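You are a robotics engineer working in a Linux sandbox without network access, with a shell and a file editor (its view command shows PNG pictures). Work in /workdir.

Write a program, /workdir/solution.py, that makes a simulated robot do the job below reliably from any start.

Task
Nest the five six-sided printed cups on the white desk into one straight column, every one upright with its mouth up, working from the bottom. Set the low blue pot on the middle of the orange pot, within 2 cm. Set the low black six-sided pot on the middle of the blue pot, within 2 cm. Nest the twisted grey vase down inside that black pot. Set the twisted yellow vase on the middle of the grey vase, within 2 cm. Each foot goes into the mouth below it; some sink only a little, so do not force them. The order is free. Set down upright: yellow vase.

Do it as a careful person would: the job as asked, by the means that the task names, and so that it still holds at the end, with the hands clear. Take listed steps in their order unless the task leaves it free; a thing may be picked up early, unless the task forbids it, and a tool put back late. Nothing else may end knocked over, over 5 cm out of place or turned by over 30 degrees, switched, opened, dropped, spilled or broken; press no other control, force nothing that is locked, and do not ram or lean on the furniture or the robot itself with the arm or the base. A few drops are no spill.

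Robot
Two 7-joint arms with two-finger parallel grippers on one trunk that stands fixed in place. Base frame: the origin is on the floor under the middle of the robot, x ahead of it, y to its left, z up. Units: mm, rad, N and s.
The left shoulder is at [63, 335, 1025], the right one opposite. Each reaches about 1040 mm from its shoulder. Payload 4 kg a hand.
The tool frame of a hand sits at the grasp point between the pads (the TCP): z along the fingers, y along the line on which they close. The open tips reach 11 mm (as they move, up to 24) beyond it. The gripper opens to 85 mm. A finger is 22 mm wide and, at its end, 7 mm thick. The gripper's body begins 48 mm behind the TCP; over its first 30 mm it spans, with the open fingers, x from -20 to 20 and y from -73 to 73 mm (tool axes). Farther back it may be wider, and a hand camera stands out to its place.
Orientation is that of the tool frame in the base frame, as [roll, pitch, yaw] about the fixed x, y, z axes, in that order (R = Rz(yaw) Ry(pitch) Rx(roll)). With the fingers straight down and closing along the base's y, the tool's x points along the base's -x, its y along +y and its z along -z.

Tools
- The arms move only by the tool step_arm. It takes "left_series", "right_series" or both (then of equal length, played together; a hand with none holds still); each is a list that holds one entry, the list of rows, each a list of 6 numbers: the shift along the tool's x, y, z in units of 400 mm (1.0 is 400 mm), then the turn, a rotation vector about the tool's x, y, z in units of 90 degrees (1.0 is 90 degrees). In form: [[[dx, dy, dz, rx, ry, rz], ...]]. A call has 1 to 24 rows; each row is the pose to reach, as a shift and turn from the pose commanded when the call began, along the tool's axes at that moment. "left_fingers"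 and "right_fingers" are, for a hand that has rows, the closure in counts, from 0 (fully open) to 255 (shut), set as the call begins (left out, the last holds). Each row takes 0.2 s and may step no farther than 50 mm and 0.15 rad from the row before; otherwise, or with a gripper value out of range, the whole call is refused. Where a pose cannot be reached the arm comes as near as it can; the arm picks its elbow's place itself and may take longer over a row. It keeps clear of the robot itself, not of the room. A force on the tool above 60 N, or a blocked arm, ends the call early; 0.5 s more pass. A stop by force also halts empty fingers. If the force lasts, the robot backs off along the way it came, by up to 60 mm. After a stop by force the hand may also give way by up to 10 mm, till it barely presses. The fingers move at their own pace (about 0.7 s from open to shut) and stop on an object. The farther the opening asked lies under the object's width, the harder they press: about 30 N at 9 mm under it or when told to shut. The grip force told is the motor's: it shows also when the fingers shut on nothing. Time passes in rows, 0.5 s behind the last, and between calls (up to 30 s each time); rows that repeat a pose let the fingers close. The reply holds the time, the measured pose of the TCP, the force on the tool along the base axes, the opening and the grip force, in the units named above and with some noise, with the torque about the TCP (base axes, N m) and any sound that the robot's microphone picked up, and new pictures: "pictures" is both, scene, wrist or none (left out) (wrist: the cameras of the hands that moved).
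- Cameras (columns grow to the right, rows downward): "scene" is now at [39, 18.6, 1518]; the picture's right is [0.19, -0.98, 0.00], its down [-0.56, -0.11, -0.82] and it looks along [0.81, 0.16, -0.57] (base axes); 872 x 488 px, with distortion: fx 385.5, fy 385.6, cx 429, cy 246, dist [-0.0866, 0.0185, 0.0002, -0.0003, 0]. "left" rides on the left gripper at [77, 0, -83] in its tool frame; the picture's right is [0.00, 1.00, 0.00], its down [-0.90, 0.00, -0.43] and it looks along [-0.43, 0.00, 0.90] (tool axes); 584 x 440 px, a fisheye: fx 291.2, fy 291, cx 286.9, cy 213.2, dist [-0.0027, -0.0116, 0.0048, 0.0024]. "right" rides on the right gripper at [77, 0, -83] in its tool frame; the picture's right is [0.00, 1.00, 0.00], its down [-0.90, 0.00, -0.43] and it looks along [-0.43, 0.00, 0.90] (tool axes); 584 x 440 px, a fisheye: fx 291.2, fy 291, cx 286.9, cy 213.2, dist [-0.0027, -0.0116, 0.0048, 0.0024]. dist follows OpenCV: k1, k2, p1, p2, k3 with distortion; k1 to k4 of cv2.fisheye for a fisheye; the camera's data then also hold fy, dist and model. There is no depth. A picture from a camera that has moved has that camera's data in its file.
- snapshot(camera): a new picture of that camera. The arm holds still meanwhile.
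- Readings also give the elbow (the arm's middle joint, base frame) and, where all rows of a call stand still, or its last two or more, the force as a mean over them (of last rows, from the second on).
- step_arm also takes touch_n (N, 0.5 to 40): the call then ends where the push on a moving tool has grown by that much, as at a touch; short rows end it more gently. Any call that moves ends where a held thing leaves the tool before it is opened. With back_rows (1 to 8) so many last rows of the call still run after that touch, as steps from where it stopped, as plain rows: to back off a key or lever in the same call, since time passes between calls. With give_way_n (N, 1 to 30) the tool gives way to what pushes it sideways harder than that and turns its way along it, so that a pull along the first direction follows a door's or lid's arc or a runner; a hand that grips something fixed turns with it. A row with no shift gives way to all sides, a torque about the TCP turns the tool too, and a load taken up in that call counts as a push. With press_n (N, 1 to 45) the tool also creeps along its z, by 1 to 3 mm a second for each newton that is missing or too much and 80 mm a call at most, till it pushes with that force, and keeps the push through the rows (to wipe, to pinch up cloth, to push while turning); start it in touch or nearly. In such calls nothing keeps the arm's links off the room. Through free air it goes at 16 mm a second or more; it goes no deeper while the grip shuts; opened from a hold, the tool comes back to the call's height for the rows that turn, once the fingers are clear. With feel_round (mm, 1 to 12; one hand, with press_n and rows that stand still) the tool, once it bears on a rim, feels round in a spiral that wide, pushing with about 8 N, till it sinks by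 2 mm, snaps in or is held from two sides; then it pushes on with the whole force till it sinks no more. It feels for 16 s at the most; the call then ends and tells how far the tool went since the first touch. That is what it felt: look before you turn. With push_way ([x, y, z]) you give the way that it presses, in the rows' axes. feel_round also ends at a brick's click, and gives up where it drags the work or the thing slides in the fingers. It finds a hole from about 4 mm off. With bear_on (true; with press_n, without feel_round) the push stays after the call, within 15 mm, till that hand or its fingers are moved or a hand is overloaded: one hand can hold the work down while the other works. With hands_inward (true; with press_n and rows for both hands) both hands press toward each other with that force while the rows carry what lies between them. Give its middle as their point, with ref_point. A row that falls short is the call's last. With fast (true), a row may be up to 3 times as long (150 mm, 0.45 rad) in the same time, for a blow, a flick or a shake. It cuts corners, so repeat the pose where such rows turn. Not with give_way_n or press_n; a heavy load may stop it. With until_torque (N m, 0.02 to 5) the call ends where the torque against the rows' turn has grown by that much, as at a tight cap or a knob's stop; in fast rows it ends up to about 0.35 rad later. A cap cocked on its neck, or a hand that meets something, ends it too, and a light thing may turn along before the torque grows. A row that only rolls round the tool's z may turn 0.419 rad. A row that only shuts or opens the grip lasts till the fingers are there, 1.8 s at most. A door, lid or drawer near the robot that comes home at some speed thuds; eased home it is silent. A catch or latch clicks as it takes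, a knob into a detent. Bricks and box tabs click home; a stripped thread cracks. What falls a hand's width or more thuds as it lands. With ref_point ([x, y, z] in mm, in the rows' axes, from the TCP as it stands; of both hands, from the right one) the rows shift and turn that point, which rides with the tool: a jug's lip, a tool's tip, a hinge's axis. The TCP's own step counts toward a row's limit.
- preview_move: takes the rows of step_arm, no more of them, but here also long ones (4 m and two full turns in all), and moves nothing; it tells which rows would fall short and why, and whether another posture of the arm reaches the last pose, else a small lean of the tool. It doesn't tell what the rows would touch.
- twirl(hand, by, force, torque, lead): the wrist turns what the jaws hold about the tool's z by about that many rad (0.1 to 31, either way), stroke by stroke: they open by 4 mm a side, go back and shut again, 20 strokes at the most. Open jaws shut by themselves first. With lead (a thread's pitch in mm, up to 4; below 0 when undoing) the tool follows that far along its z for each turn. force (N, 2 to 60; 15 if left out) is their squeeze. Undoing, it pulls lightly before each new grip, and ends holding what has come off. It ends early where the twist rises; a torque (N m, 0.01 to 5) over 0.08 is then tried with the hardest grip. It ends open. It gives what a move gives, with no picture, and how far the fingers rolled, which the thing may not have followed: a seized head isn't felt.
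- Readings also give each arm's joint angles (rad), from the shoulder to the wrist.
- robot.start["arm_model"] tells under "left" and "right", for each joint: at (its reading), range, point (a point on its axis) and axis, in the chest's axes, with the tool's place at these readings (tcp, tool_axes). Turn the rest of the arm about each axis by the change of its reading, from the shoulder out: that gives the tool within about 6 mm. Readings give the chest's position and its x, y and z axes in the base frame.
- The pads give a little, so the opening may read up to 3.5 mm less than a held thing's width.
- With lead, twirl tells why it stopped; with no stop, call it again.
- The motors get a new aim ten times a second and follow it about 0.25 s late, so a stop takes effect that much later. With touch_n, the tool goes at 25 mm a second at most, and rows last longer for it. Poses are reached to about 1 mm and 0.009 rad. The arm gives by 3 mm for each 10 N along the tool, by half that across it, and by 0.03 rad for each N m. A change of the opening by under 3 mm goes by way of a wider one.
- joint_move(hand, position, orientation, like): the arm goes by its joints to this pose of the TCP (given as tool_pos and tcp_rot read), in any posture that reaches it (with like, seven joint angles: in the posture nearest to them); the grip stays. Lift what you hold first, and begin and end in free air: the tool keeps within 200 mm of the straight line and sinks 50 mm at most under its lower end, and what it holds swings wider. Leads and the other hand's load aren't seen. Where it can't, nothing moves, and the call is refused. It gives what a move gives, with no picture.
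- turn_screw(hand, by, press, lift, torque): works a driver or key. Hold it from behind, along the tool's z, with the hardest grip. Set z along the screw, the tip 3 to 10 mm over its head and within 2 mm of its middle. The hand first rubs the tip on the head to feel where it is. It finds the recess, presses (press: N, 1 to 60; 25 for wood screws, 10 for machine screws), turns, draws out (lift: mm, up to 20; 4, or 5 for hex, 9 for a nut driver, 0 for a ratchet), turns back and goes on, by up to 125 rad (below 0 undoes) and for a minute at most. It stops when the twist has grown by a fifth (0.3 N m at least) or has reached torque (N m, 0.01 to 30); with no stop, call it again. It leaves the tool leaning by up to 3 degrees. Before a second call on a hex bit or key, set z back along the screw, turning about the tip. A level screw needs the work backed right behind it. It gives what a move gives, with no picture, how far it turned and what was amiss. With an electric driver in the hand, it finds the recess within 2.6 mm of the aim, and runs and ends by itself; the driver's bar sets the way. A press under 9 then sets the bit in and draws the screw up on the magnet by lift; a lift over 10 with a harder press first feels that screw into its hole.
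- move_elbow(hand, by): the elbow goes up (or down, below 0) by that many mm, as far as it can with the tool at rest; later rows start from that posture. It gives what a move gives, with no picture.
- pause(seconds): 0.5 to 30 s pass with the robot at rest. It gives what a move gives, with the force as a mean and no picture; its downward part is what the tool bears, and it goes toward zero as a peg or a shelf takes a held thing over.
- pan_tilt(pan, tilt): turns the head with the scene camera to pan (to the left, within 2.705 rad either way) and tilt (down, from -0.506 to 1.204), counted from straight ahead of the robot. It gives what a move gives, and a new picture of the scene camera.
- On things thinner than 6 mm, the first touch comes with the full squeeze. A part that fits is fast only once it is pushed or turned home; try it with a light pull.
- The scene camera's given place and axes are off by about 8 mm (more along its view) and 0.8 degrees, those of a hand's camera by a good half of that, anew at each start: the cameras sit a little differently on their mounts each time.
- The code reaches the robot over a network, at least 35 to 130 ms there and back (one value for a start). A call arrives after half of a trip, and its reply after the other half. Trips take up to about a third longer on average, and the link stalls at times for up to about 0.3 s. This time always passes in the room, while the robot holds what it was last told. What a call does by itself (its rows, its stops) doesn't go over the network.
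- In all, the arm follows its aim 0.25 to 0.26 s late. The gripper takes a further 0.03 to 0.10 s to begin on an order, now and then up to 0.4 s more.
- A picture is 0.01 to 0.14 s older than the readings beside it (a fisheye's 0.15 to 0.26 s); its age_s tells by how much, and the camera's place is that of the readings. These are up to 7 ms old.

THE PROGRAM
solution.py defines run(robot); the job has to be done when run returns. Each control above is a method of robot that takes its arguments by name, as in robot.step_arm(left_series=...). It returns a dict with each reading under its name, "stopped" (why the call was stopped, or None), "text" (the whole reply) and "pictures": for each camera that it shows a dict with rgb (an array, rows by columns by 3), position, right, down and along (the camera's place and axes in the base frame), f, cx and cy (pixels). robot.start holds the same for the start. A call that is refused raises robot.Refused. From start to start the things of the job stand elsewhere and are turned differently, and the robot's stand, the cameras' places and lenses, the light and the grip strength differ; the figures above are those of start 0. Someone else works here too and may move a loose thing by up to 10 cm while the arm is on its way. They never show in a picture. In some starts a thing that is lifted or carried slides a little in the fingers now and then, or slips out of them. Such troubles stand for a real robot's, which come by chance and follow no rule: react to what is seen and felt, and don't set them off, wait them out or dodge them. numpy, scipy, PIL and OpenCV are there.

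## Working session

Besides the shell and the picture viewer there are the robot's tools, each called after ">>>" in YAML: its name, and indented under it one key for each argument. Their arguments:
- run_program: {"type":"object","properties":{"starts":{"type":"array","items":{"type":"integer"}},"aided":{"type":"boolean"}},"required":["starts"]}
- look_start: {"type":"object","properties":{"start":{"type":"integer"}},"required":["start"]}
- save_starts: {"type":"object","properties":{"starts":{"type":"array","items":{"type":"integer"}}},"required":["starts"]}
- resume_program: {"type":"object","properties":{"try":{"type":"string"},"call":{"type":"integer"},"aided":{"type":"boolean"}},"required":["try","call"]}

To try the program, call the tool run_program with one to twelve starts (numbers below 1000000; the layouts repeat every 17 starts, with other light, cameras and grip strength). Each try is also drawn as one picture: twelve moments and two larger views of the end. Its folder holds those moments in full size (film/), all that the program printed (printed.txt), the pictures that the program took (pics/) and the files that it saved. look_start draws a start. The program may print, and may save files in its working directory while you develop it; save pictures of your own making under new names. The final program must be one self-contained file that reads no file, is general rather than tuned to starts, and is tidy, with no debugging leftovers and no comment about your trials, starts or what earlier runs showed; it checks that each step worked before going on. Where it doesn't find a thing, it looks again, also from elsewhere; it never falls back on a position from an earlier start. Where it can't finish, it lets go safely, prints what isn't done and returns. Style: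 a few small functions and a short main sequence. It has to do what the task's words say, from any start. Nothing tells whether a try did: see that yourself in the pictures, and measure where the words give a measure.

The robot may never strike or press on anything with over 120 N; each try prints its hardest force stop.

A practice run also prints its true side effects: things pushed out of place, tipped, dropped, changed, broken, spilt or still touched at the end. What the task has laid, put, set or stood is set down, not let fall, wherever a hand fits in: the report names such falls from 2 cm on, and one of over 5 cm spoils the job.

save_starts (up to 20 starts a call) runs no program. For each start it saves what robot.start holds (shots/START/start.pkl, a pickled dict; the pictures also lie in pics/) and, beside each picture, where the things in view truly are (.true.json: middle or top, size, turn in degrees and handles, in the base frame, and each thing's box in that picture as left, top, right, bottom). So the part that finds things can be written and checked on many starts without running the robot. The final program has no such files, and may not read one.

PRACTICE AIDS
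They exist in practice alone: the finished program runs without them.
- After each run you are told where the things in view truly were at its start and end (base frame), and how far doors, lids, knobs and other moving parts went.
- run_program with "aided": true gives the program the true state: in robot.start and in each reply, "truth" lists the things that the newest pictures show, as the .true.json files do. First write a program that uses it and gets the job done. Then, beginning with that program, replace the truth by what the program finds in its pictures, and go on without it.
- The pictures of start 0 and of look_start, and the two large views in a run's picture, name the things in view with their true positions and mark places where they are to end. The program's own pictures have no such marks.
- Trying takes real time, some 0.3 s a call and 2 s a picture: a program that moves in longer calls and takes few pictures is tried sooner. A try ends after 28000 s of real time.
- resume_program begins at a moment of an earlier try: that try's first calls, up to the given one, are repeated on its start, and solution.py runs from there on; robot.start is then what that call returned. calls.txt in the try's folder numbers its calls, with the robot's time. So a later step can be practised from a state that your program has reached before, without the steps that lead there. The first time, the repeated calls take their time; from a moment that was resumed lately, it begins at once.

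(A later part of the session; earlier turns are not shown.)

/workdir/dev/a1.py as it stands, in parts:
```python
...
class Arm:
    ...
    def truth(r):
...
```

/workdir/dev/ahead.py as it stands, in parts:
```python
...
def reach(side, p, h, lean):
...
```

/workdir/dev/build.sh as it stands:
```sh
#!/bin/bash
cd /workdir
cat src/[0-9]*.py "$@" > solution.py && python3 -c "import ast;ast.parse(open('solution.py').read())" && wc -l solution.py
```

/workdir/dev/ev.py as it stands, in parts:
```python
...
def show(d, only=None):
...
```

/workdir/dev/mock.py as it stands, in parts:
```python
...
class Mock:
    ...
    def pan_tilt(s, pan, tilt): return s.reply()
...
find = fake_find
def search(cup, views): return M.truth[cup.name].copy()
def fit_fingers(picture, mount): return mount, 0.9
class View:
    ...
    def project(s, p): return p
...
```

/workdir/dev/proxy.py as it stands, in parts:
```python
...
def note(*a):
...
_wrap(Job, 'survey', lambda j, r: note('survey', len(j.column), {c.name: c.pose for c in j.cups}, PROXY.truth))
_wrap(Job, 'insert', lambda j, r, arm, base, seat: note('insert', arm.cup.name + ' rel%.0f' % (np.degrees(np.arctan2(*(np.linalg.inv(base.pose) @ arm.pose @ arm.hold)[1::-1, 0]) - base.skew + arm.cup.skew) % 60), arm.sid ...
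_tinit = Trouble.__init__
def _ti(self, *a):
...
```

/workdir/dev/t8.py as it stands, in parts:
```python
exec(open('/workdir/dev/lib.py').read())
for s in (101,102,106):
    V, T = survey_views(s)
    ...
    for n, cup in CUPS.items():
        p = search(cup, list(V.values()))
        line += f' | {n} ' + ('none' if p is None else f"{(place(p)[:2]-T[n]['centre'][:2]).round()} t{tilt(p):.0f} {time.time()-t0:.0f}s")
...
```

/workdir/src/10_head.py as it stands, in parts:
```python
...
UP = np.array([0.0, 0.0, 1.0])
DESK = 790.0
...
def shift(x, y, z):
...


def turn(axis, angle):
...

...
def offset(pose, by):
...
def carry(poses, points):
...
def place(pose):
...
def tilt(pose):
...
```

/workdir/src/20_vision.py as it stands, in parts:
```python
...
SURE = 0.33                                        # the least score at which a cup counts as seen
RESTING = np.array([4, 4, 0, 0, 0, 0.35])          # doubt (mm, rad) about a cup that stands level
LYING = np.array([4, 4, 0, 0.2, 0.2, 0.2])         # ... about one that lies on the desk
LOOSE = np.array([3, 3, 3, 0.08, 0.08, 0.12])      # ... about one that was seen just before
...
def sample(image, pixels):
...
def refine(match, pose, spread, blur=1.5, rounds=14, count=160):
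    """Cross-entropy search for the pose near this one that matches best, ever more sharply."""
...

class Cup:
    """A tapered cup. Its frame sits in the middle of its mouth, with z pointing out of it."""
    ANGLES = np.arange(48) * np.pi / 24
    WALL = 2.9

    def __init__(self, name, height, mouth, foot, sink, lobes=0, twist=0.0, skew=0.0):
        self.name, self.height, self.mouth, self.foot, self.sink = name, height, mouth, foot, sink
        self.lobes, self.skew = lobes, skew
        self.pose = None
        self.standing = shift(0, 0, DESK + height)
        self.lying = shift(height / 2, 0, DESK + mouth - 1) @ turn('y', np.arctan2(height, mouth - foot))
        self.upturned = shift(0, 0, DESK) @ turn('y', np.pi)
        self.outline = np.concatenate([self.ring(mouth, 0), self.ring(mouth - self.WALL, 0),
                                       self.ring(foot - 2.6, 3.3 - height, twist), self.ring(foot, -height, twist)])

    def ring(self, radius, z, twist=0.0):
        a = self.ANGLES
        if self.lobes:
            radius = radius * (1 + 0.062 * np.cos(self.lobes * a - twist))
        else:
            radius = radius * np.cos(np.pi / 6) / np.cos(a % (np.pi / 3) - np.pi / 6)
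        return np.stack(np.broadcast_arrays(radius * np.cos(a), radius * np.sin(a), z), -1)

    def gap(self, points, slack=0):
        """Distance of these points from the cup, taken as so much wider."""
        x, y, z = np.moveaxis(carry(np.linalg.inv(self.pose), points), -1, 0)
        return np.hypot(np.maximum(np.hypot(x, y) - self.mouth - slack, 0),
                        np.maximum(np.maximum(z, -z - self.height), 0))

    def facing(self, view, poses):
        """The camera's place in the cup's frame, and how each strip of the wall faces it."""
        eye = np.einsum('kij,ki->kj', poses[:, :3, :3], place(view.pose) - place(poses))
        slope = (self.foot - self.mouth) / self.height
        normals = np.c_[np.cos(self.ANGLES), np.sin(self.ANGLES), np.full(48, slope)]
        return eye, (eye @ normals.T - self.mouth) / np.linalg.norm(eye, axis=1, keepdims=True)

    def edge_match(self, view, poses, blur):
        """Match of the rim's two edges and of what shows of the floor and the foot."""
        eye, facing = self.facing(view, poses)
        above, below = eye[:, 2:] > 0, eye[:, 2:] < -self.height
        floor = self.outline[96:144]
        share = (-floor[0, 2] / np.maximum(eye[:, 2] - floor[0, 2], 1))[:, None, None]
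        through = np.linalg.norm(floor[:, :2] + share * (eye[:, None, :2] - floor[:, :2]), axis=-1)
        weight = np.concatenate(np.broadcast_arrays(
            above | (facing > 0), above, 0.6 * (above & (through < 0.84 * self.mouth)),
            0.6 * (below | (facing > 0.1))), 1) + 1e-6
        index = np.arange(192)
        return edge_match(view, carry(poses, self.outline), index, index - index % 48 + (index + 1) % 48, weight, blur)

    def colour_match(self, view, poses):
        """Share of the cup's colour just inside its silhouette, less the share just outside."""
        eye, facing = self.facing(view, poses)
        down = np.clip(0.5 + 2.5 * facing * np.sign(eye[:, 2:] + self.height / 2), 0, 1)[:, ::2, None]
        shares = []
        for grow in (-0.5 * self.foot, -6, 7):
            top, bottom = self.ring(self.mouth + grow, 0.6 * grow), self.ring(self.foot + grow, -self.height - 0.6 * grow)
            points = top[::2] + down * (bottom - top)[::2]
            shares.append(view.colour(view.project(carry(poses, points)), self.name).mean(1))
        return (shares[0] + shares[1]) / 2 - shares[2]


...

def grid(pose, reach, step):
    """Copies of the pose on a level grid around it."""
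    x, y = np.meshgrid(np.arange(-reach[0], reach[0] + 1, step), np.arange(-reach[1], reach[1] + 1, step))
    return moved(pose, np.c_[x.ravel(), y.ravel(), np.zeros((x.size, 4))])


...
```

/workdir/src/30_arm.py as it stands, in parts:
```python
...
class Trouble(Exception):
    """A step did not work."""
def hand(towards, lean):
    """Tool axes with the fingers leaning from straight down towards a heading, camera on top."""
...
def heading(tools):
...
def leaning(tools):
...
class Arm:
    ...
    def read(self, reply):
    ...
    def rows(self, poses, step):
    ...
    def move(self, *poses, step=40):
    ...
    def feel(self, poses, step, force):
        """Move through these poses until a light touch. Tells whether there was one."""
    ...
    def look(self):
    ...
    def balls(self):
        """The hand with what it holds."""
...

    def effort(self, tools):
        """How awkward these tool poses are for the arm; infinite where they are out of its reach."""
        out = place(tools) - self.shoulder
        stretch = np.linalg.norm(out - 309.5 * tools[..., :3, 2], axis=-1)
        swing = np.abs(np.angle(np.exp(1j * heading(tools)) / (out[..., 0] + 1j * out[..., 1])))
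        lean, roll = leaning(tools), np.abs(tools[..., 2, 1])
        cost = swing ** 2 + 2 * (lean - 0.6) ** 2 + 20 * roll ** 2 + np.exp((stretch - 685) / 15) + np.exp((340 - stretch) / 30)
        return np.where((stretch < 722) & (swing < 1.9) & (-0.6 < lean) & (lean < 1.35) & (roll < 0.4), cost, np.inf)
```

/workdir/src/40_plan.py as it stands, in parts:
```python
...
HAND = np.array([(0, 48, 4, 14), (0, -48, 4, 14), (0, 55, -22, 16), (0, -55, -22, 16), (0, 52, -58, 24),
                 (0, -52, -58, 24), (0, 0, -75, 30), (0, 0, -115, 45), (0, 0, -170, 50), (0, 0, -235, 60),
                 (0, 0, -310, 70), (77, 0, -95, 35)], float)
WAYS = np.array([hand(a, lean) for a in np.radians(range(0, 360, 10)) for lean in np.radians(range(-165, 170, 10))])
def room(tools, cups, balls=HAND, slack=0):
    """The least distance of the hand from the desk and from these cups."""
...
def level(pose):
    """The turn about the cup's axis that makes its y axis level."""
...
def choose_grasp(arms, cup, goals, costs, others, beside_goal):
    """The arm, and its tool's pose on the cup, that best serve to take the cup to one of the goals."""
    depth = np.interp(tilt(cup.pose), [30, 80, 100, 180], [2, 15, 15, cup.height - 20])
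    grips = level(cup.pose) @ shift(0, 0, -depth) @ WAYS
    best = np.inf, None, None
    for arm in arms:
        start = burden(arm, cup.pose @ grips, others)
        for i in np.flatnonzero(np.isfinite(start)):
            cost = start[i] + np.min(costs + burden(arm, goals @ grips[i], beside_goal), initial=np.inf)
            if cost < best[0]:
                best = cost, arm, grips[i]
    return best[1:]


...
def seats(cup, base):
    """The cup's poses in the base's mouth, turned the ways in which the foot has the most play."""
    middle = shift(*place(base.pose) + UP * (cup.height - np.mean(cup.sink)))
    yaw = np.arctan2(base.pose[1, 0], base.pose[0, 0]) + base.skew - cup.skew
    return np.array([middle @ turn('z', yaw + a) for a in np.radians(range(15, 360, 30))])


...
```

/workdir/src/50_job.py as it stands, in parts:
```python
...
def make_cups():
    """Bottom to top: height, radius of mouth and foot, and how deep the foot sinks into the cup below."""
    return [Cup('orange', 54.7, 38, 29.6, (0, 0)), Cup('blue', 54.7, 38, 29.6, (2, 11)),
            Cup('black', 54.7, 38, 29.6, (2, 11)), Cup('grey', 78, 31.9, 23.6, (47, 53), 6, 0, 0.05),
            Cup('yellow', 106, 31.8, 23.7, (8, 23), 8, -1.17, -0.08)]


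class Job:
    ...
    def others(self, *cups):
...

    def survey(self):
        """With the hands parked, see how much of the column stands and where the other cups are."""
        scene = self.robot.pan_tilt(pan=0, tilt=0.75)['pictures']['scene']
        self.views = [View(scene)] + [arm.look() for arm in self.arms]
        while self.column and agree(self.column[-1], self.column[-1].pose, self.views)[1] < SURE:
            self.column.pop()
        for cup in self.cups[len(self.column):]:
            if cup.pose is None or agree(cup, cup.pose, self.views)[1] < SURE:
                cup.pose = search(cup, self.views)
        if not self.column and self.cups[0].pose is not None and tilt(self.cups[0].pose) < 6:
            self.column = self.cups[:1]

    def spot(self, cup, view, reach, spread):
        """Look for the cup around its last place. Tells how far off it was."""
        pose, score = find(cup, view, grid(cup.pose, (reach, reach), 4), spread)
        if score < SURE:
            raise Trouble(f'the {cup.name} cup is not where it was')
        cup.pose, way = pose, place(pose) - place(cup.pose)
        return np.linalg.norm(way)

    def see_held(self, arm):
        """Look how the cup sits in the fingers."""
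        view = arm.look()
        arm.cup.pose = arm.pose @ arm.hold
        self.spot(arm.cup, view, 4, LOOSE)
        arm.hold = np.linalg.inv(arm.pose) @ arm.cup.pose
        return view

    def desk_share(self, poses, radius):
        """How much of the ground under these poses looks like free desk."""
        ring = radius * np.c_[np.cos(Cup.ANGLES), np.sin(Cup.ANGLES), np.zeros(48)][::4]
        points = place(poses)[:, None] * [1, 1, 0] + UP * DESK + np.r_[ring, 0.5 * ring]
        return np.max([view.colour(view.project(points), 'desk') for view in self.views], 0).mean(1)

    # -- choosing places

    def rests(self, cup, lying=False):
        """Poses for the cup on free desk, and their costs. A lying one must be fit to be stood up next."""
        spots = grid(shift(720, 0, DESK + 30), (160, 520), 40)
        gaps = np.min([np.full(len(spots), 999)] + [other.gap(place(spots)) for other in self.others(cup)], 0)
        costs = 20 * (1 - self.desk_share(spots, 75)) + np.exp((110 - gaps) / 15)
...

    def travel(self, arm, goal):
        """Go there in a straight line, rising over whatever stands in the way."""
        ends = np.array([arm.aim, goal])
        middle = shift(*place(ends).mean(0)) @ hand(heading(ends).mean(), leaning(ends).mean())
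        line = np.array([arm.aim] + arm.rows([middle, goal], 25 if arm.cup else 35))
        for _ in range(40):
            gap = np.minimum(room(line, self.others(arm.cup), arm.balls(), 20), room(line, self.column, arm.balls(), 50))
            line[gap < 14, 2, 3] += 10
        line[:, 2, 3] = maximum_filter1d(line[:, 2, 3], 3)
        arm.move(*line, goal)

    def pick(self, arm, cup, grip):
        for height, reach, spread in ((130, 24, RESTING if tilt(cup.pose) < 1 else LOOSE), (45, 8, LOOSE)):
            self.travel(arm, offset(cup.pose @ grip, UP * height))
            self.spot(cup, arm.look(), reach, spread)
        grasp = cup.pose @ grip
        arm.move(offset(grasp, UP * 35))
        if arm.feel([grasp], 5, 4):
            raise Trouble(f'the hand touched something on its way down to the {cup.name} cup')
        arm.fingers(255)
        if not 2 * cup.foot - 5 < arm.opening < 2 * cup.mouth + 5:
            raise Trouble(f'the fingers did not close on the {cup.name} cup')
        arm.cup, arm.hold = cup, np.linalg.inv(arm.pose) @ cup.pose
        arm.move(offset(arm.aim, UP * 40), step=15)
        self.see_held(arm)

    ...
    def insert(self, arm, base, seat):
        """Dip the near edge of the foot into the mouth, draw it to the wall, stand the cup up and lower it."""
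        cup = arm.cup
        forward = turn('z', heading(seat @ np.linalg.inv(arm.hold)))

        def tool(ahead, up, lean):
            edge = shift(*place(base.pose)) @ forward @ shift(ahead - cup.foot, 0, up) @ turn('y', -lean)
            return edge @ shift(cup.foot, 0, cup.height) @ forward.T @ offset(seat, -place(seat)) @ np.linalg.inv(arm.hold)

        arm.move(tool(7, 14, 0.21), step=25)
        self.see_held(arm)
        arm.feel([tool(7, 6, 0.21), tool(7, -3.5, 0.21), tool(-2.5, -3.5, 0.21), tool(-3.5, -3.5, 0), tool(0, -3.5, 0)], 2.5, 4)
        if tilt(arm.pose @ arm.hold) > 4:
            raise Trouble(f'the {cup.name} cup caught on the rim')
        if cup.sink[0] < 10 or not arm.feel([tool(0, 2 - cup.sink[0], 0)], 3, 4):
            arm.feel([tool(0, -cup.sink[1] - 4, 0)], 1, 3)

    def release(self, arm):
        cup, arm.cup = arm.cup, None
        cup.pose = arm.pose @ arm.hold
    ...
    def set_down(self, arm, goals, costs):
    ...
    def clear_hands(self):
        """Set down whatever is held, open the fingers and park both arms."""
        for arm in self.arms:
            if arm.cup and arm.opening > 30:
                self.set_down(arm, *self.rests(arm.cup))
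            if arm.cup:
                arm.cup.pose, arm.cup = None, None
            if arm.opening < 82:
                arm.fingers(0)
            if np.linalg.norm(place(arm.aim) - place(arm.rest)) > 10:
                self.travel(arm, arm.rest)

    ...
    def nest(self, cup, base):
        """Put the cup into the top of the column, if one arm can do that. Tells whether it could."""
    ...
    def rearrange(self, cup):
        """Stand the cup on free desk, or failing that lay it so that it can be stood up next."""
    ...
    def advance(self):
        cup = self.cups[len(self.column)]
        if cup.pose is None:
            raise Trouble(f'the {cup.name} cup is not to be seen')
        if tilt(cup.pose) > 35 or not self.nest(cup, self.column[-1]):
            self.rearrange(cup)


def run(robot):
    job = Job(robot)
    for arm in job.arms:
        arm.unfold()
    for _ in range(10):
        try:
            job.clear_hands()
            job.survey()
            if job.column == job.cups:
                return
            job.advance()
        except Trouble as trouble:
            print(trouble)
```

View /workdir/pics/a.png

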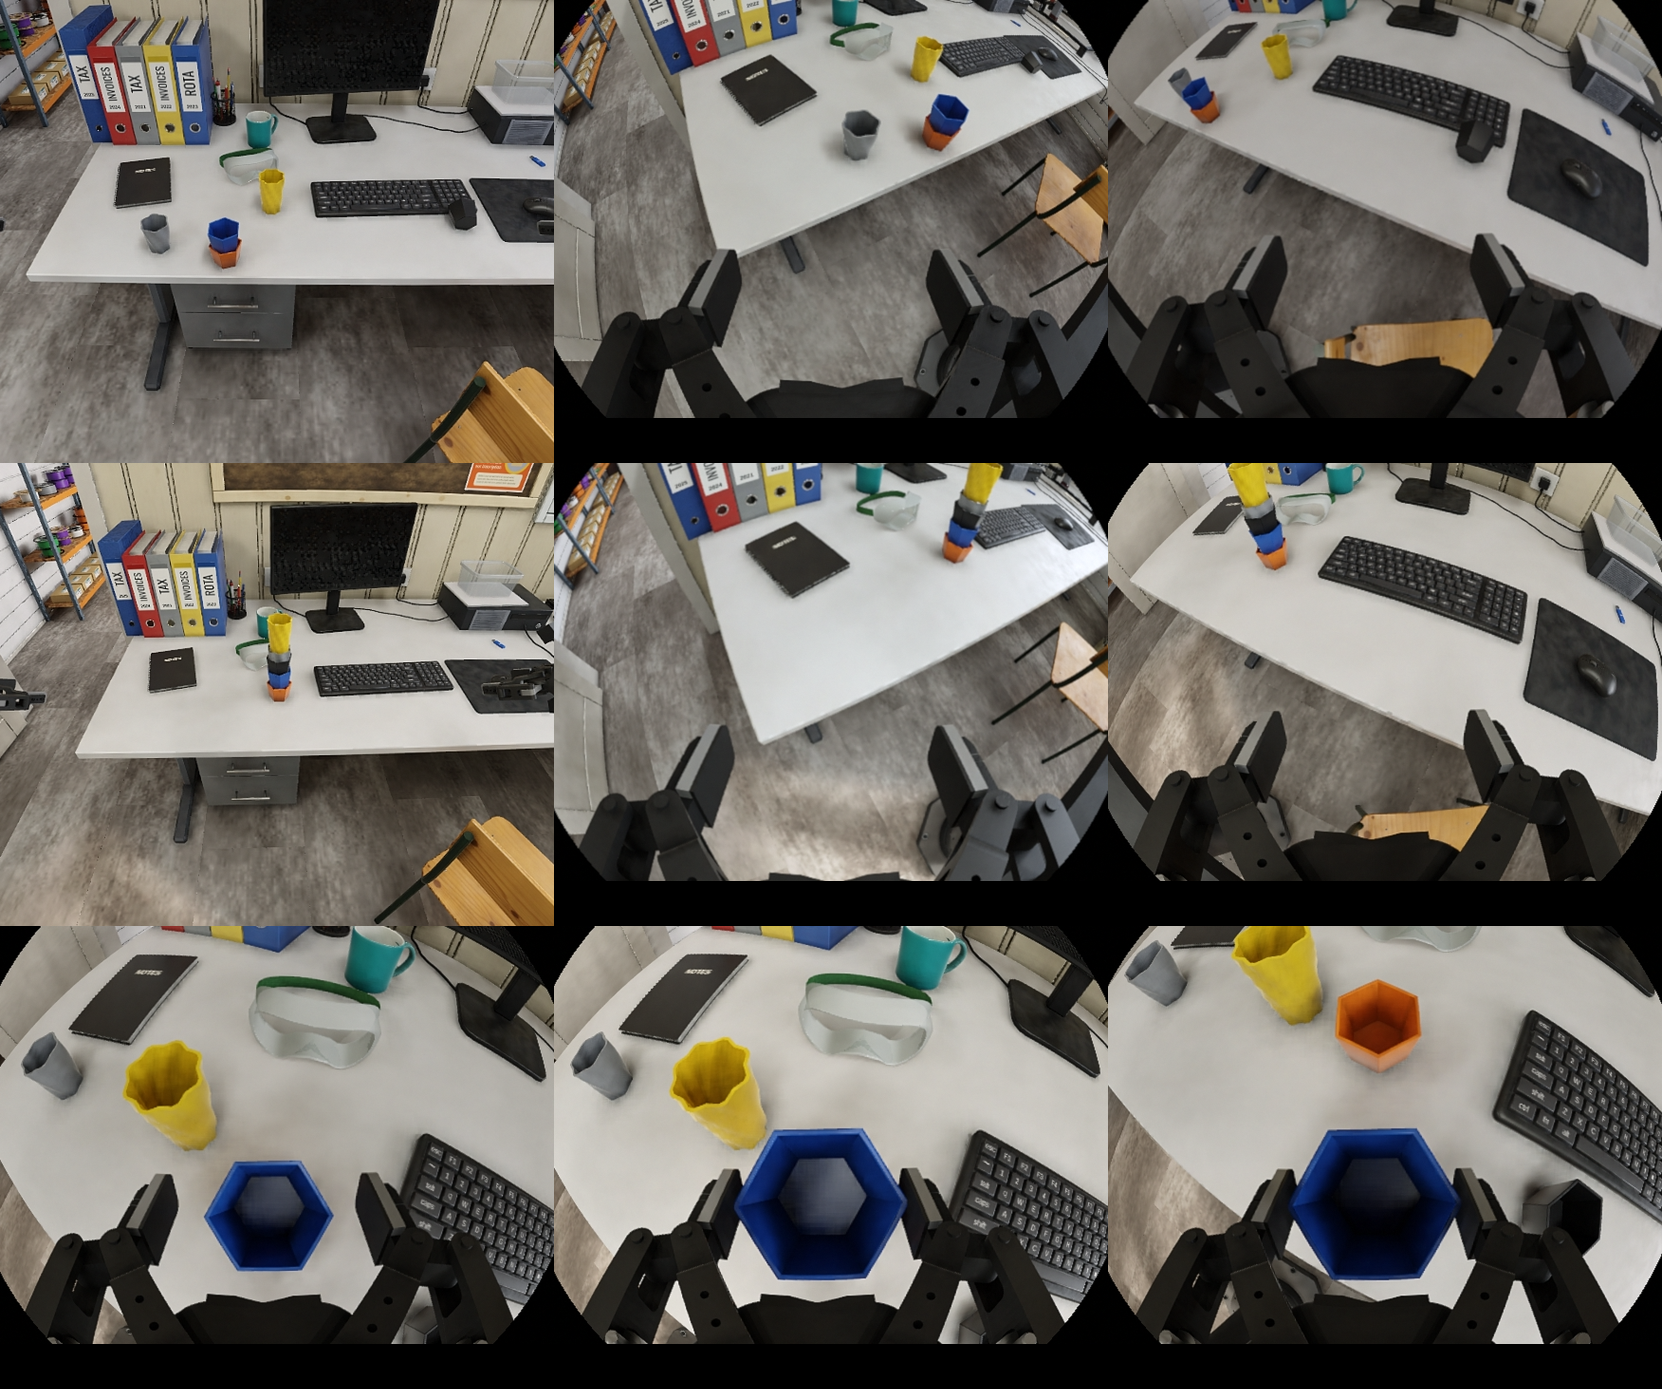

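```bash
cd /workdir && python3 - <<'EOF'
p='/workdir/src/20_vision.py'; s=open(p).read()
a=s.index('class Cup:'); b=s.index('def grid(')
s=s[:a]+'''class Cup:
    """A tapered cup. Its frame sits in the middle of its mouth, with z pointing out of it."""
    ANGLES = np.arange(48) * np.pi / 24
    FIRST = np.r_[0:204, 205:217]
    SECOND = np.r_[np.roll(np.arange(192).reshape(4, 48), -1, 1).ravel(), 193:205, 206:218]

    def __init__(self, name, height, mouth, foot, sink, lobes=0, twist=0.0):
        self.name, self.height, self.mouth, self.foot = name, height, mouth, foot
        self.sink, self.lobes, self.slope = sink, lobes, (foot - mouth) / height
        self.outline = np.concatenate([self.ring(mouth, 0), self.ring(mouth - 2.9, 0),
                                       self.ring(foot - 2.6, 3.3 - height, twist), self.ring(foot, -height, twist)])
        self.standing = shift(0, 0, DESK + height)
        self.lying = shift(height / 2, 0, DESK + mouth - 1) @ turn('y', np.arctan2(1, -self.slope))
        self.upturned = shift(0, 0, DESK) @ turn('y', np.pi)
        self.pose, self.lost = None, False

    def ring(self, radius, z, twist=0.0):
        a = self.ANGLES
        if self.lobes:
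            radius = radius * (1 + 0.062 * np.cos(self.lobes * a - twist))
        else:
            radius = radius * np.cos(np.pi / 6) / np.cos(a % (np.pi / 3) - np.pi / 6)
        return np.stack(np.broadcast_arrays(radius * np.cos(a), radius * np.sin(a), z), -1)

    def gap(self, points, slack=0):
        """Distance of these points from the cup, taken as so much wider."""
        x, y, z = np.moveaxis(carry(np.linalg.inv(self.pose), points), -1, 0)
        return np.hypot(np.maximum(np.hypot(x, y) - self.mouth - slack, 0),
                        np.maximum(np.maximum(z, -z - self.height), 0))

    def facing(self, view, poses):
        """The camera's place in the cup's frame, and how each strip of the wall faces it."""
        eye = np.einsum('kij,ki->kj', poses[:, :3, :3], place(view.pose) - place(poses))
        normals = np.c_[np.cos(self.ANGLES), np.sin(self.ANGLES), np.full(48, self.slope)]
        return eye, (eye @ normals.T - self.mouth) / np.linalg.norm(eye, axis=1, keepdims=True)

    def flanks(self, eye):
        """Points down the two sides of the silhouette, and how plainly these show."""
        half = np.arccos(np.clip((self.mouth - self.slope * eye[:, 2:]) / np.hypot(eye[:, :1], eye[:, 1:2]), -1, 1))
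        angles = np.arctan2(eye[:, 1:2], eye[:, :1]) + half * [1, -1]
        normals = np.stack([np.cos(angles), np.sin(angles)], -1)
        ends = [ring[(normals @ ring[:, :2].T).argmax(-1)] for ring in (self.outline[:48], self.outline[144:])]
        return np.linspace(*ends, 13, axis=2).reshape(-1, 26, 3), np.sin(half) ** 2

    def edge_match(self, view, poses, blur):
        """Match of the rim's two edges and of what shows of the floor, the foot and the sides."""
        eye, facing = self.facing(view, poses)
        flanks, plain = self.flanks(eye)
        above, below = eye[:, 2:] > 0, eye[:, 2:] < -self.height
        floor = self.outline[96:144]
        share = (-floor[0, 2] / np.maximum(eye[:, 2] - floor[0, 2], 1))[:, None, None]
        through = np.linalg.norm(floor[:, :2] + share * (eye[:, None, :2] - floor[:, :2]), axis=-1)
        weight = np.concatenate([above | (facing > 0), above.repeat(48, 1), 0.6 * (above & (through < 0.84 * self.mouth)),
                                 0.6 * (below | (facing > 0.1)), plain.repeat(24, 1)], 1) + 1e-6
        vertices = np.concatenate([carry(poses, self.outline), carry(poses, flanks)], 1)
        return edge_match(view, vertices, self.FIRST, self.SECOND, weight, blur)

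    def colour_match(self, view, poses):
        """Share of the cup's colour inside its silhouette, lessened by the share just outside."""
        eye, facing = self.facing(view, poses)
        down = np.clip(0.5 + 2.5 * facing * np.sign(eye[:, 2:] + self.height / 2), 0, 1)[:, ::2, None]
        shares = []
        for grow in (-0.5 * self.foot, -6, 7):
            top, bottom = self.ring(self.mouth + grow, 0.6 * grow), self.ring(self.foot + grow, -self.height - 0.6 * grow)
            points = top[::2] + down * (bottom - top)[::2]
            shares.append(view.colour(view.project(carry(poses, points)), self.name).mean(1))
        return (shares[0] + shares[1]) / 2 - 0.5 * shares[2]


def in_batches(match, poses, *more):
    return np.concatenate([[]] + [match(poses[i:i + 2000], *more) for i in range(0, len(poses), 2000)])


def find(cup, view, poses, spread):
    """The best fit of the cup that starts from one of these poses, and a score that needs both edges and colour."""
    def match(tries, blur):
        return cup.edge_match(view, tries, blur) + 0.4 * cup.colour_match(view, tries)

    colour = in_batches(lambda tries: cup.colour_match(view, tries), poses)
    poses = poses[colour > max(0.2, min(0.45, 0.6 * colour.max(initial=0)))]
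    rough, best = in_batches(match, poses, 3.0), (None, 0.0)
    for _ in range(4):
        if rough.max(initial=0) <= 0 or best[1] > 0.55:
            break
        start = poses[rough.argmax()]
        rough[(np.linalg.norm(place(poses) - place(start), axis=1) < 20) & (poses[:, :3, 2] @ start[:3, 2] > 0.8)] = 0
        pose, _ = refine(match, start, spread, blur=2.5, rounds=7, count=300)
        pose, edges = refine(lambda tries, blur: cup.edge_match(view, tries, blur), pose,
                             np.minimum(spread, [1, 1, 1, 0.03, 0.03, 0.05]), blur=1.0)
        score = edges * float(np.clip(0.3 + 1.2 * cup.colour_match(view, pose[None])[0], 0, 1))
        best = max(best, (pose, score), key=lambda fit: fit[1])
    return best


def find_fallen(cup, view, middle):
    """The best fit of the cup about this place, be it standing, lying or upside down."""
    spots = grid(shift(*middle[:2], 0), (200, 200), 7)
    spots = spots[view.colour(view.project(carry(spots, UP[None] * (DESK + 33))), cup.name)[:, 0] > 0.3]
    lying = [turn('z', a) @ cup.lying for a in Cup.ANGLES[::3]]
    return max((find(cup, view, np.concatenate([spots @ way for way in ways]), spread)
                for ways, spread in (([cup.standing], RESTING), (lying, LYING), ([cup.upturned], RESTING))),
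               key=lambda fit: fit[1])


def agree(cup, pose, views):
    """The cup as the nearest view shows it about this pose, and how well the best two views agree on it."""
    fits = [find(cup, view, grid(pose, (20, 20), 4), RESTING) for view in views]
    seen = [(np.linalg.norm(place(view.pose) - place(pose)), i) for i, view in enumerate(views) if fits[i][1] > SURE]
    return fits[min(seen)[1]][0] if seen else None, np.mean(sorted(score for _, score in fits)[-2:])


def find_standing(cup, views):
    """Where on the desk the views agree that the cup stands, or None."""
    poses = grid(shift(780, -50, 0) @ cup.standing, (280, 650), 7)
    middles = carry(poses, UP[None] * -cup.height / 2)
    poses = poses[sum(view.colour(view.project(middles), cup.name)[:, 0] > 0.15 for view in views) >= 2]
    best = None, SURE
    for view in views:
        pose, score = find(cup, view, poses, RESTING)
        if score > SURE:
            best = max(best, agree(cup, pose, views), key=lambda fit: fit[1])
        if best[1] > 0.5:
            break
    return best[0]


'''+s[b:]
open(p,'w').write(s)

p='/workdir/src/40_plan.py'; s=open(p).read()
s=s.replace('''    depth = np.interp(tilt(cup.pose), [30, 80, 100, 180], [2, 15, 15, cup.height - 20])
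    grips = level(cup.pose) @ shift(0, 0, -depth) @ WAYS
''','''    grips = level(cup.pose) @ WAYS
    grips[:, 2, 3] = -2 if tilt(cup.pose) < 45 else np.where(grips[:, 2, 2] < 0, -15, 18 - cup.height)
    grips = grips[room(cup.pose @ grips, [cup], HAND[6:]) > 2]
''')
s=s.replace(" + base.skew - cup.skew","")
open(p,'w').write(s)

p='/workdir/src/30_arm.py'; s=open(p).read()
s=s.replace('''    def effort(self, tools):''','''    def parked(self):
        return np.linalg.norm(place(self.aim) - place(self.rest)) < 10

    def stretch(self, tools):
        """The way from the shoulder to the wrist, and its length."""
        way = place(tools) - 309.5 * tools[..., :3, 2] - self.shoulder
        return way, np.linalg.norm(way, axis=-1)

    def effort(self, tools):''')
s=s.replace('''        out = place(tools) - self.shoulder
        stretch = np.linalg.norm(out - 309.5 * tools[..., :3, 2], axis=-1)
''','''        out, stretch = place(tools) - self.shoulder, self.stretch(tools)[1]
''')
open(p,'w').write(s)

p='/workdir/src/50_job.py'; s=open(p).read()
s=s.replace("(47, 53), 6, 0, 0.05)","(47, 53), 6)").replace("8, -1.17, -0.08)","8, -1.17)")
a=s.index("    def survey(self):"); b=s.index("    def see_held(")
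s=s[:a]+'''    def survey(self):
        """With the hands parked, see where the loose cups are and how much of the column stands."""
        scene = self.robot.pan_tilt(pan=0, tilt=0.75)['pictures']['scene']
        self.views = [View(scene)] + [arm.look() for arm in self.arms]
        for cup in self.cups[len(self.column):]:
            if not cup.lost and (cup.pose is None or agree(cup, cup.pose, self.views)[1] < SURE):
                pose = find_standing(cup, self.views)
                cup.pose, cup.lost = (cup.pose, True) if pose is None else (pose, False)
        while self.column and not self.stands(self.column[-1]):
            self.column.pop().lost = True

    def stands(self, top):
        """Whether the top of the column is still there, by the survey or else by a closer look."""
        if any(find(top, view, grid(top.pose, (20, 20), 4), RESTING)[1] > 0.42 for view in self.views):
            return True
        pose, score = find(top, self.close_view(place(top.pose)), grid(top.pose, (120, 120), 4), RESTING)
        if score > SURE:
            top.pose = pose
        return score > SURE

    def close_view(self, point):
        """A hand's picture of this point from a little way off."""
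        arm = self.arms[int(point[1] < 0)]
        x, y, _ = point - arm.shoulder
        tool = shift(*point) @ turn('z', np.arctan2(y, x)) @ shift(-150, 0, 130) @ hand(0, 0.8)
        self.travel(arm, self.lifted(arm, tool[None])[0])
        return arm.look()

    def hunt(self, cup):
        """Look over the desk for a lost cup, first where it was last."""
        points = [np.array([x, y, DESK + 40]) for x in (680, 860) for y in (280, 20, -240, -500)]
        if cup.pose is not None:
            last = np.r_[place(cup.pose)[:2], DESK + 40]
            points = [last] + sorted(points, key=lambda point: np.linalg.norm(point - last))
        for point in points:
            pose, score = find_fallen(cup, self.close_view(point), point)
            if score > 0.4:
                cup.pose, cup.lost = pose, False
                return
        raise Trouble(f'the {cup.name} cup is not to be seen')

    def spot(self, cup, view, reach, spread):
        """Look for the cup around its last place. Tells how far off it was."""
        pose, score = find(cup, view, grid(cup.pose, (reach, reach), 4), spread)
        if score < SURE:
            cup.lost = cup not in self.column
            raise Trouble(f'the {cup.name} cup is not where it was')
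        cup.pose, cup.lost, way = pose, False, place(pose) - place(cup.pose)
        return np.linalg.norm(way)

'''+s[b:]
a=s.index("    def travel(self"); b=s.index("        grasp = cup.pose @ grip")
s=s[:a]+'''    def lifted(self, arm, tools):
        """These tool poses, raised clear of the cups and drawn within the arm's reach."""
        for _ in range(40):
            way, length = arm.stretch(tools)
            tools[:, :2, 3] -= way[:, :2] * np.maximum(1 - 715 / length, 0)[:, None]
            gap = np.minimum(room(tools, self.others(arm.cup), arm.balls(), 20), room(tools, self.column, arm.balls(), 50))
            tools[gap < 14, 2, 3] += 10
        return tools

    def travel(self, arm, goal):
        """Go there in a straight line, rising over whatever stands in the way. The other arm is parked first."""
        for other in self.arms:
            if other is not arm and not other.parked():
                self.travel(other, other.rest)
        ends = np.array([arm.aim, goal])
        middle = shift(*place(ends).mean(0)) @ hand(heading(ends).mean(), leaning(ends).mean())
        line = self.lifted(arm, np.array([arm.aim] + arm.rows([middle, goal], 25 if arm.cup else 35)))
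        line[:, 2, 3] = maximum_filter1d(line[:, 2, 3], 3)
        arm.move(*line, goal)

    def pick(self, arm, cup, grip):
        self.travel(arm, self.lifted(arm, offset(cup.pose @ grip, UP * 130)[None])[0])
        self.spot(cup, arm.look(), 24, RESTING if tilt(cup.pose) < 1 else LOOSE)
        self.travel(arm, offset(cup.pose @ grip, UP * 55))
        self.spot(cup, arm.look(), 8, LOOSE)
'''+s[b:]
s=s.replace("arm.move(offset(grasp, UP * 35))\n        if arm.feel([grasp], 5, 4):","if arm.feel([offset(grasp, UP * 48), grasp], 5, 4):")
s=s.replace("self.spot(arm.cup, view, 4, LOOSE)","self.spot(arm.cup, view, 8, LOOSE)")
s=s.replace('''            arm.feel([tool(0, -cup.sink[1] - 4, 0)], 1, 3)
''','''            arm.feel([tool(0, -cup.sink[1] - 4, 0)], 1, 3)
        if (arm.pose @ arm.hold)[2, 3] - cup.height > base.pose[2, 3] - 1.2:
            raise Trouble(f'the {cup.name} cup rests on the rim')
''')
s=s.replace('''                arm.cup.pose, arm.cup = None, None
''','''                arm.cup.pose, arm.cup.lost, arm.cup = shift(*arm.pose[:2, 3], 0) @ arm.cup.standing, True, None
''')
s=s.replace("            if np.linalg.norm(place(arm.aim) - place(arm.rest)) > 10:\n","            if not arm.parked():\n")
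s=s.replace('''        if cup.pose is None:
            raise Trouble(f'the {cup.name} cup is not to be seen')
        if tilt(cup.pose) > 35 or not self.nest(cup, self.column[-1]):
            self.rearrange(cup)
''','''        if cup.lost:
            self.hunt(cup)
        if not self.column and tilt(cup.pose) < 6:
            self.column.append(cup)
        elif not self.column or tilt(cup.pose) > 45 or not self.nest(cup, self.column[-1]):
            self.rearrange(cup)
''')
s=s.replace("for _ in range(10):\n        try:","for _ in range(16):\n        try:")
open(p,'w').write(s)

p='/workdir/dev/proxy.py'; s=open(p).read()
s=s.replace(" - base.skew + arm.cup.skew","")
s=s.replace("_tinit = ","""_ff = find_fallen
def find_fallen(cup, view, middle):
    r = _ff(cup, view, middle)
    note('spot', 'hunt', cup.name, shift(*middle), r[0], r[1], view.pose, PROXY.truth)
    return r
_tinit = """)
open(p,'w').write(s)
p='/workdir/dev/mock.py'; s=open(p).read()
s=s.replace("def search(cup, views): return M.truth[cup.name].copy()","def find_standing(cup, views): return M.truth[cup.name].copy() if tilt(M.truth[cup.name]) < 5 else None\ndef find_fallen(cup, view, middle): return M.truth[cup.name].copy(), 0.7 * (np.abs(M.truth[cup.name][:2, 3] - middle[:2]).max() < 200)")
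open(p,'w').write(s)
EOF
sed -i 's/p = search(cup/p = find_standing(cup/; s/(101,102,106)/range(101,107)/' dev/t8.py; python3 dev/t8.py; (python3 dev/mock.py plain 2; python3 dev/mock.py lying 40 | grep -v " OK .* st6\| OK .* st7[012]"; python3 dev/mock.py up 4) 2>&1 | tail -30
```

```text
101 | orange [-0. -0.] t0 1s | blue [-3.  4.] t0 2s | black [ 0. -0.] t0 3s | grey [-3.  2.] t0 5s | yellow [-6.  6.] t0 8s
102 | orange [-4. -1.] t0 1s | blue [1. 2.] t0 1s | black [-3. -0.] t0 2s | grey [1. 2.] t0 4s | yellow [1. 2.] t0 6s
103 | orange [-3.  1.] t0 1s | blue [ 6. -6.] t0 2s | black [-3.  1.] t0 3s | grey [ 2. -2.] t0 4s | yellow [-4.  0.] t0 6s
104 | orange [2. 5.] t0 1s | blue [4. 6.] t0 1s | black [2. 2.] t0 2s | grey [5. 2.] t0 4s | yellow [ 8. -2.] t0 5s
105 | orange [ 0. -4.] t0 1s | blue [ 0. -1.] t0 2s | black [-2.  0.] t0 3s | grey [ 0. -2.] t0 3s | yellow [ 1. -4.] t0 4s
106 | orange [-4. -1.] t0 1s | blue [-4. -3.] t0 2s | black [-2. -1.] t0 3s | grey [-3. -1.] t0 5s | yellow [-3. -2.] t0 6s
0  OK 53 st654 1s  4
1  OK 53 st676 1s  4
6 grey [ 895. -122.] h-103 the grey cup is out of reach FAIL 38 st660 2s  2
0 blue [654. 150.] h-68  OK 74 st688 1s l:blu t180 L-25>t81 L74 l:blu t81 L-6>t0 L75 6
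1 black [ 686. -416.] h91  OK 78 st694 1s r:bla t180 L-25>t81 L74 r:bla t81 L-6>t0 L75 6
2 grey [ 638. -170.] h-5  OK 77 st688 1s r:gre t180 L-25>t84 L71 r:gre t84 L-9>t0 L75 6
3 yellow [618. 117.] h15  OK 75 st726 1s l:yel t180 L-25>t86 L69 l:yel t86 L-11>t0 L75 6
```

```bash
cd /workdir && python3 - <<'EOF'
p='/workdir/src/50_job.py'; s=open(p).read()
s=s.replace('''            self.column.append(cup)
        elif not''','''            self.column.append(cup)
            self.advance()
        elif not''')
open(p,'w').write(s)
EOF
cat > dev/x3.py <<'EOF'

# scenario: lay two cups down first, then do the job
import random
_survey0 = Job.survey
_DONE = []
def _survey(job):
    _survey0(job)
    if _DONE: return
    _DONE.append(1)
    rng = random.SystemRandom()
    for cup in rng.sample(job.cups[1:], 2):
        try:
            spots = grid(shift(760, -80, DESK + 30), (100, 380), 20)
            gaps = np.min([o.gap(place(spots)) for o in job.others(cup)], 0)
            spots = spots[(job.desk_share(spots, 60) > 0.97) & (gaps > 75)]
            for _ in range(30):
                s = spots[rng.randrange(len(spots))]; h = rng.uniform(-np.pi, np.pi)
                goals = np.array([shift(*s[:2, 3], 0) @ turn('z', h) @ cup.lying @ turn('z', a) @ level(cup.pose).T for a in np.radians(range(0, 360, 10))])
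                arm, grip = choose_grasp(job.arms, cup, goals, 0, job.others(cup), job.others(cup))
                if arm: break
            note('LAY', cup.name, s[:2, 3], round(np.degrees(h)))
            job.pick(arm, cup, grip)
            job.set_down(arm, goals, 0)
        except Trouble as t: pass
        job.clear_hands()
    _survey0(job)
    for c in job.cups:
        if tilt(c.pose) > 30: c.lost = True
Job.survey = _survey
EOF
dev/build.sh dev/x3.py dev/proxy.py; python3 dev/mock.py plain 1
```

```text
821 solution.py
0  OK 53 st654 0s  4
```

>>> run_program:
  starts: [205,206,207,208]
  aided: true

```text
start 205: the program ran to its end; ended at 304 s after 156 calls; force stops 0; side effects: g printed vase tipped; g printed vase tipped; picture: runs/013_start205/film.png
truly, at the start (base frame, mm): printed pot middle [850.0, 9.0, 817.0], turned -86.0 degrees; printed pot middle [741.0, -180.0, 817.0], turned -51.0 degrees; printed pot middle [711.0, -331.0, 817.0], turned 61.0 degrees; printed vase middle [728.0, 275.0, 829.0], turned 46.0 degrees; printed vase middle [872.0, -84.0, 843.0], turned -2.0 degrees
truly, at the end (base frame, mm): printed pot middle [743.0, -181.0, 862.0], turned -96.0 degrees; printed pot middle [743.0, -181.0, 817.0], turned -51.0 degrees; printed pot middle [743.0, -181.0, 907.0], turned 69.0 degrees; printed vase middle [857.0, 216.0, 818.0], turned -122.0 degrees; printed vase middle [704.0, -38.0, 818.0], turned 15.0 degrees
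the left arm stopped: it fell short
the grey cup is not where it was
the left arm stopped: it fell short
the right arm stopped: it fell short
the right arm stopped: it fell short
the right arm stopped: it fell short
the right arm stopped: it fell short
the right arm stopped: it fell short
the right arm stopped: it fell short
the right arm stopped: it fell short
the right arm stopped: it fell short
the right arm stopped: it fell short
the right arm stopped: it fell short
the right arm stopped: it fell short

start 206: the program ran to its end; ended at 338 s after 188 calls; force stops 0; side effects: g printed vase tipped; picture: runs/013_start206/film.png
truly, at the start (base frame, mm): printed pot middle [787.0, -26.0, 817.0], turned -98.0 degrees; printed pot middle [650.0, -60.0, 817.0], turned -121.0 degrees; printed pot middle [704.0, -319.0, 817.0], turned -88.0 degrees; printed vase middle [660.0, 228.0, 829.0], turned 19.0 degrees; printed vase middle [852.0, 85.0, 843.0], turned 16.0 degrees
truly, at the end (base frame, mm): printed pot middle [649.0, -59.0, 862.0], turned -105.0 degrees; printed pot middle [649.0, -59.0, 817.0], turned -120.0 degrees; printed pot middle [649.0, -59.0, 906.0], turned -60.0 degrees; printed vase middle [649.0, -59.0, 921.0], turned -13.0 degrees; printed vase middle [889.0, 73.0, 846.0], turned 96.0 degrees
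the blue cup is not where it was
the left arm stopped: stopped in row 7 (left hand): the held thing left the tool; the commanded pose is now the measured one
the yellow cup is out of reach
the yellow cup is not where it was
the right arm stopped: it fell short
the right arm stopped: it fell short
the right arm stopped: it fell short
the right arm stopped: it fell short
the right arm stopped: it fell short
the right arm stopped: it fell short
the right arm stopped: it fell short
the right arm stopped: it fell short
the right arm stopped: it fell short

start 207: the program ran to its end; ended at 335 s after 169 calls; force stops 0; side effects: g printed vase tipped; picture: runs/013_start207/film.png
truly, at the start (base frame, mm): printed pot middle [599.0, 346.0, 817.0], turned -62.0 degrees; printed pot middle [586.0, 5.0, 817.0], turned 20.0 degrees; printed pot middle [682.0, -278.0, 817.0], turned 144.0 degrees; printed vase middle [616.0, 213.0, 829.0], turned 32.0 degrees; printed vase middle [714.0, 59.0, 843.0], turned -102.0 degrees
truly, at the end (base frame, mm): printed pot middle [587.0, 5.0, 862.0], turned -86.0 degrees; printed pot middle [586.0, 5.0, 817.0], turned 19.0 degrees; printed pot middle [587.0, 6.0, 907.0], turned -101.0 degrees; printed vase middle [676.0, -177.0, 818.0], turned -12.0 degrees; printed vase middle [714.0, 59.0, 843.0], turned -102.0 degrees
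the grey cup is not where it was
the grey cup is not where it was
the right arm stopped: it fell short
the right arm stopped: it fell short
the right arm stopped: it fell short
the right arm stopped: it fell short
the right arm stopped: it fell short
the right arm stopped: it fell short
the right arm stopped: it fell short
the right arm stopped: it fell short
the right arm stopped: it fell short
the right arm stopped: it fell short
the right arm stopped: it fell short

start 208: the program ran to its end; ended at 342 s after 163 calls; force stops 0; side effects: g printed pot tipped; g printed pot tipped; picture: runs/013_start208/film.png
truly, at the start (base frame, mm): printed pot middle [715.0, -10.0, 817.0], turned 169.0 degrees; printed pot middle [703.0, -113.0, 817.0], turned 80.0 degrees; printed pot middle [698.0, -285.0, 817.0], turned 35.0 degrees; printed vase middle [683.0, 328.0, 829.0], turned -69.0 degrees; printed vase middle [864.0, -103.0, 843.0], turned 80.0 degrees
truly, at the end (base frame, mm): printed pot middle [799.0, 206.0, 823.0], turned -60.0 degrees; printed pot middle [703.0, -113.0, 817.0], turned 80.0 degrees; printed pot middle [840.0, 37.0, 824.0], turned 89.0 degrees; printed vase middle [683.0, 328.0, 829.0], turned -69.0 degrees; printed vase middle [864.0, -103.0, 843.0], turned 80.0 degrees; notebook middle [950.0, 320.0, 796.0], turned -78.0 degrees; safety goggles middle [1020.0, 20.0, 827.0], turned -70.0 degrees
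the blue cup is not where it was
the blue cup is not where it was
the blue cup is not where it was
the blue cup is not where it was
the blue cup is not where it was
the blue cup is not where it was
the blue cup is not where it was
the blue cup is not where it was
the blue cup is not where it was
the blue cup is not where it was
the blue cup is not where it was
the blue cup is not where it was
the blue cup is not where it was
the blue cup is not where it was
the blue cup is not where it was
the blue cup is not where it was
```

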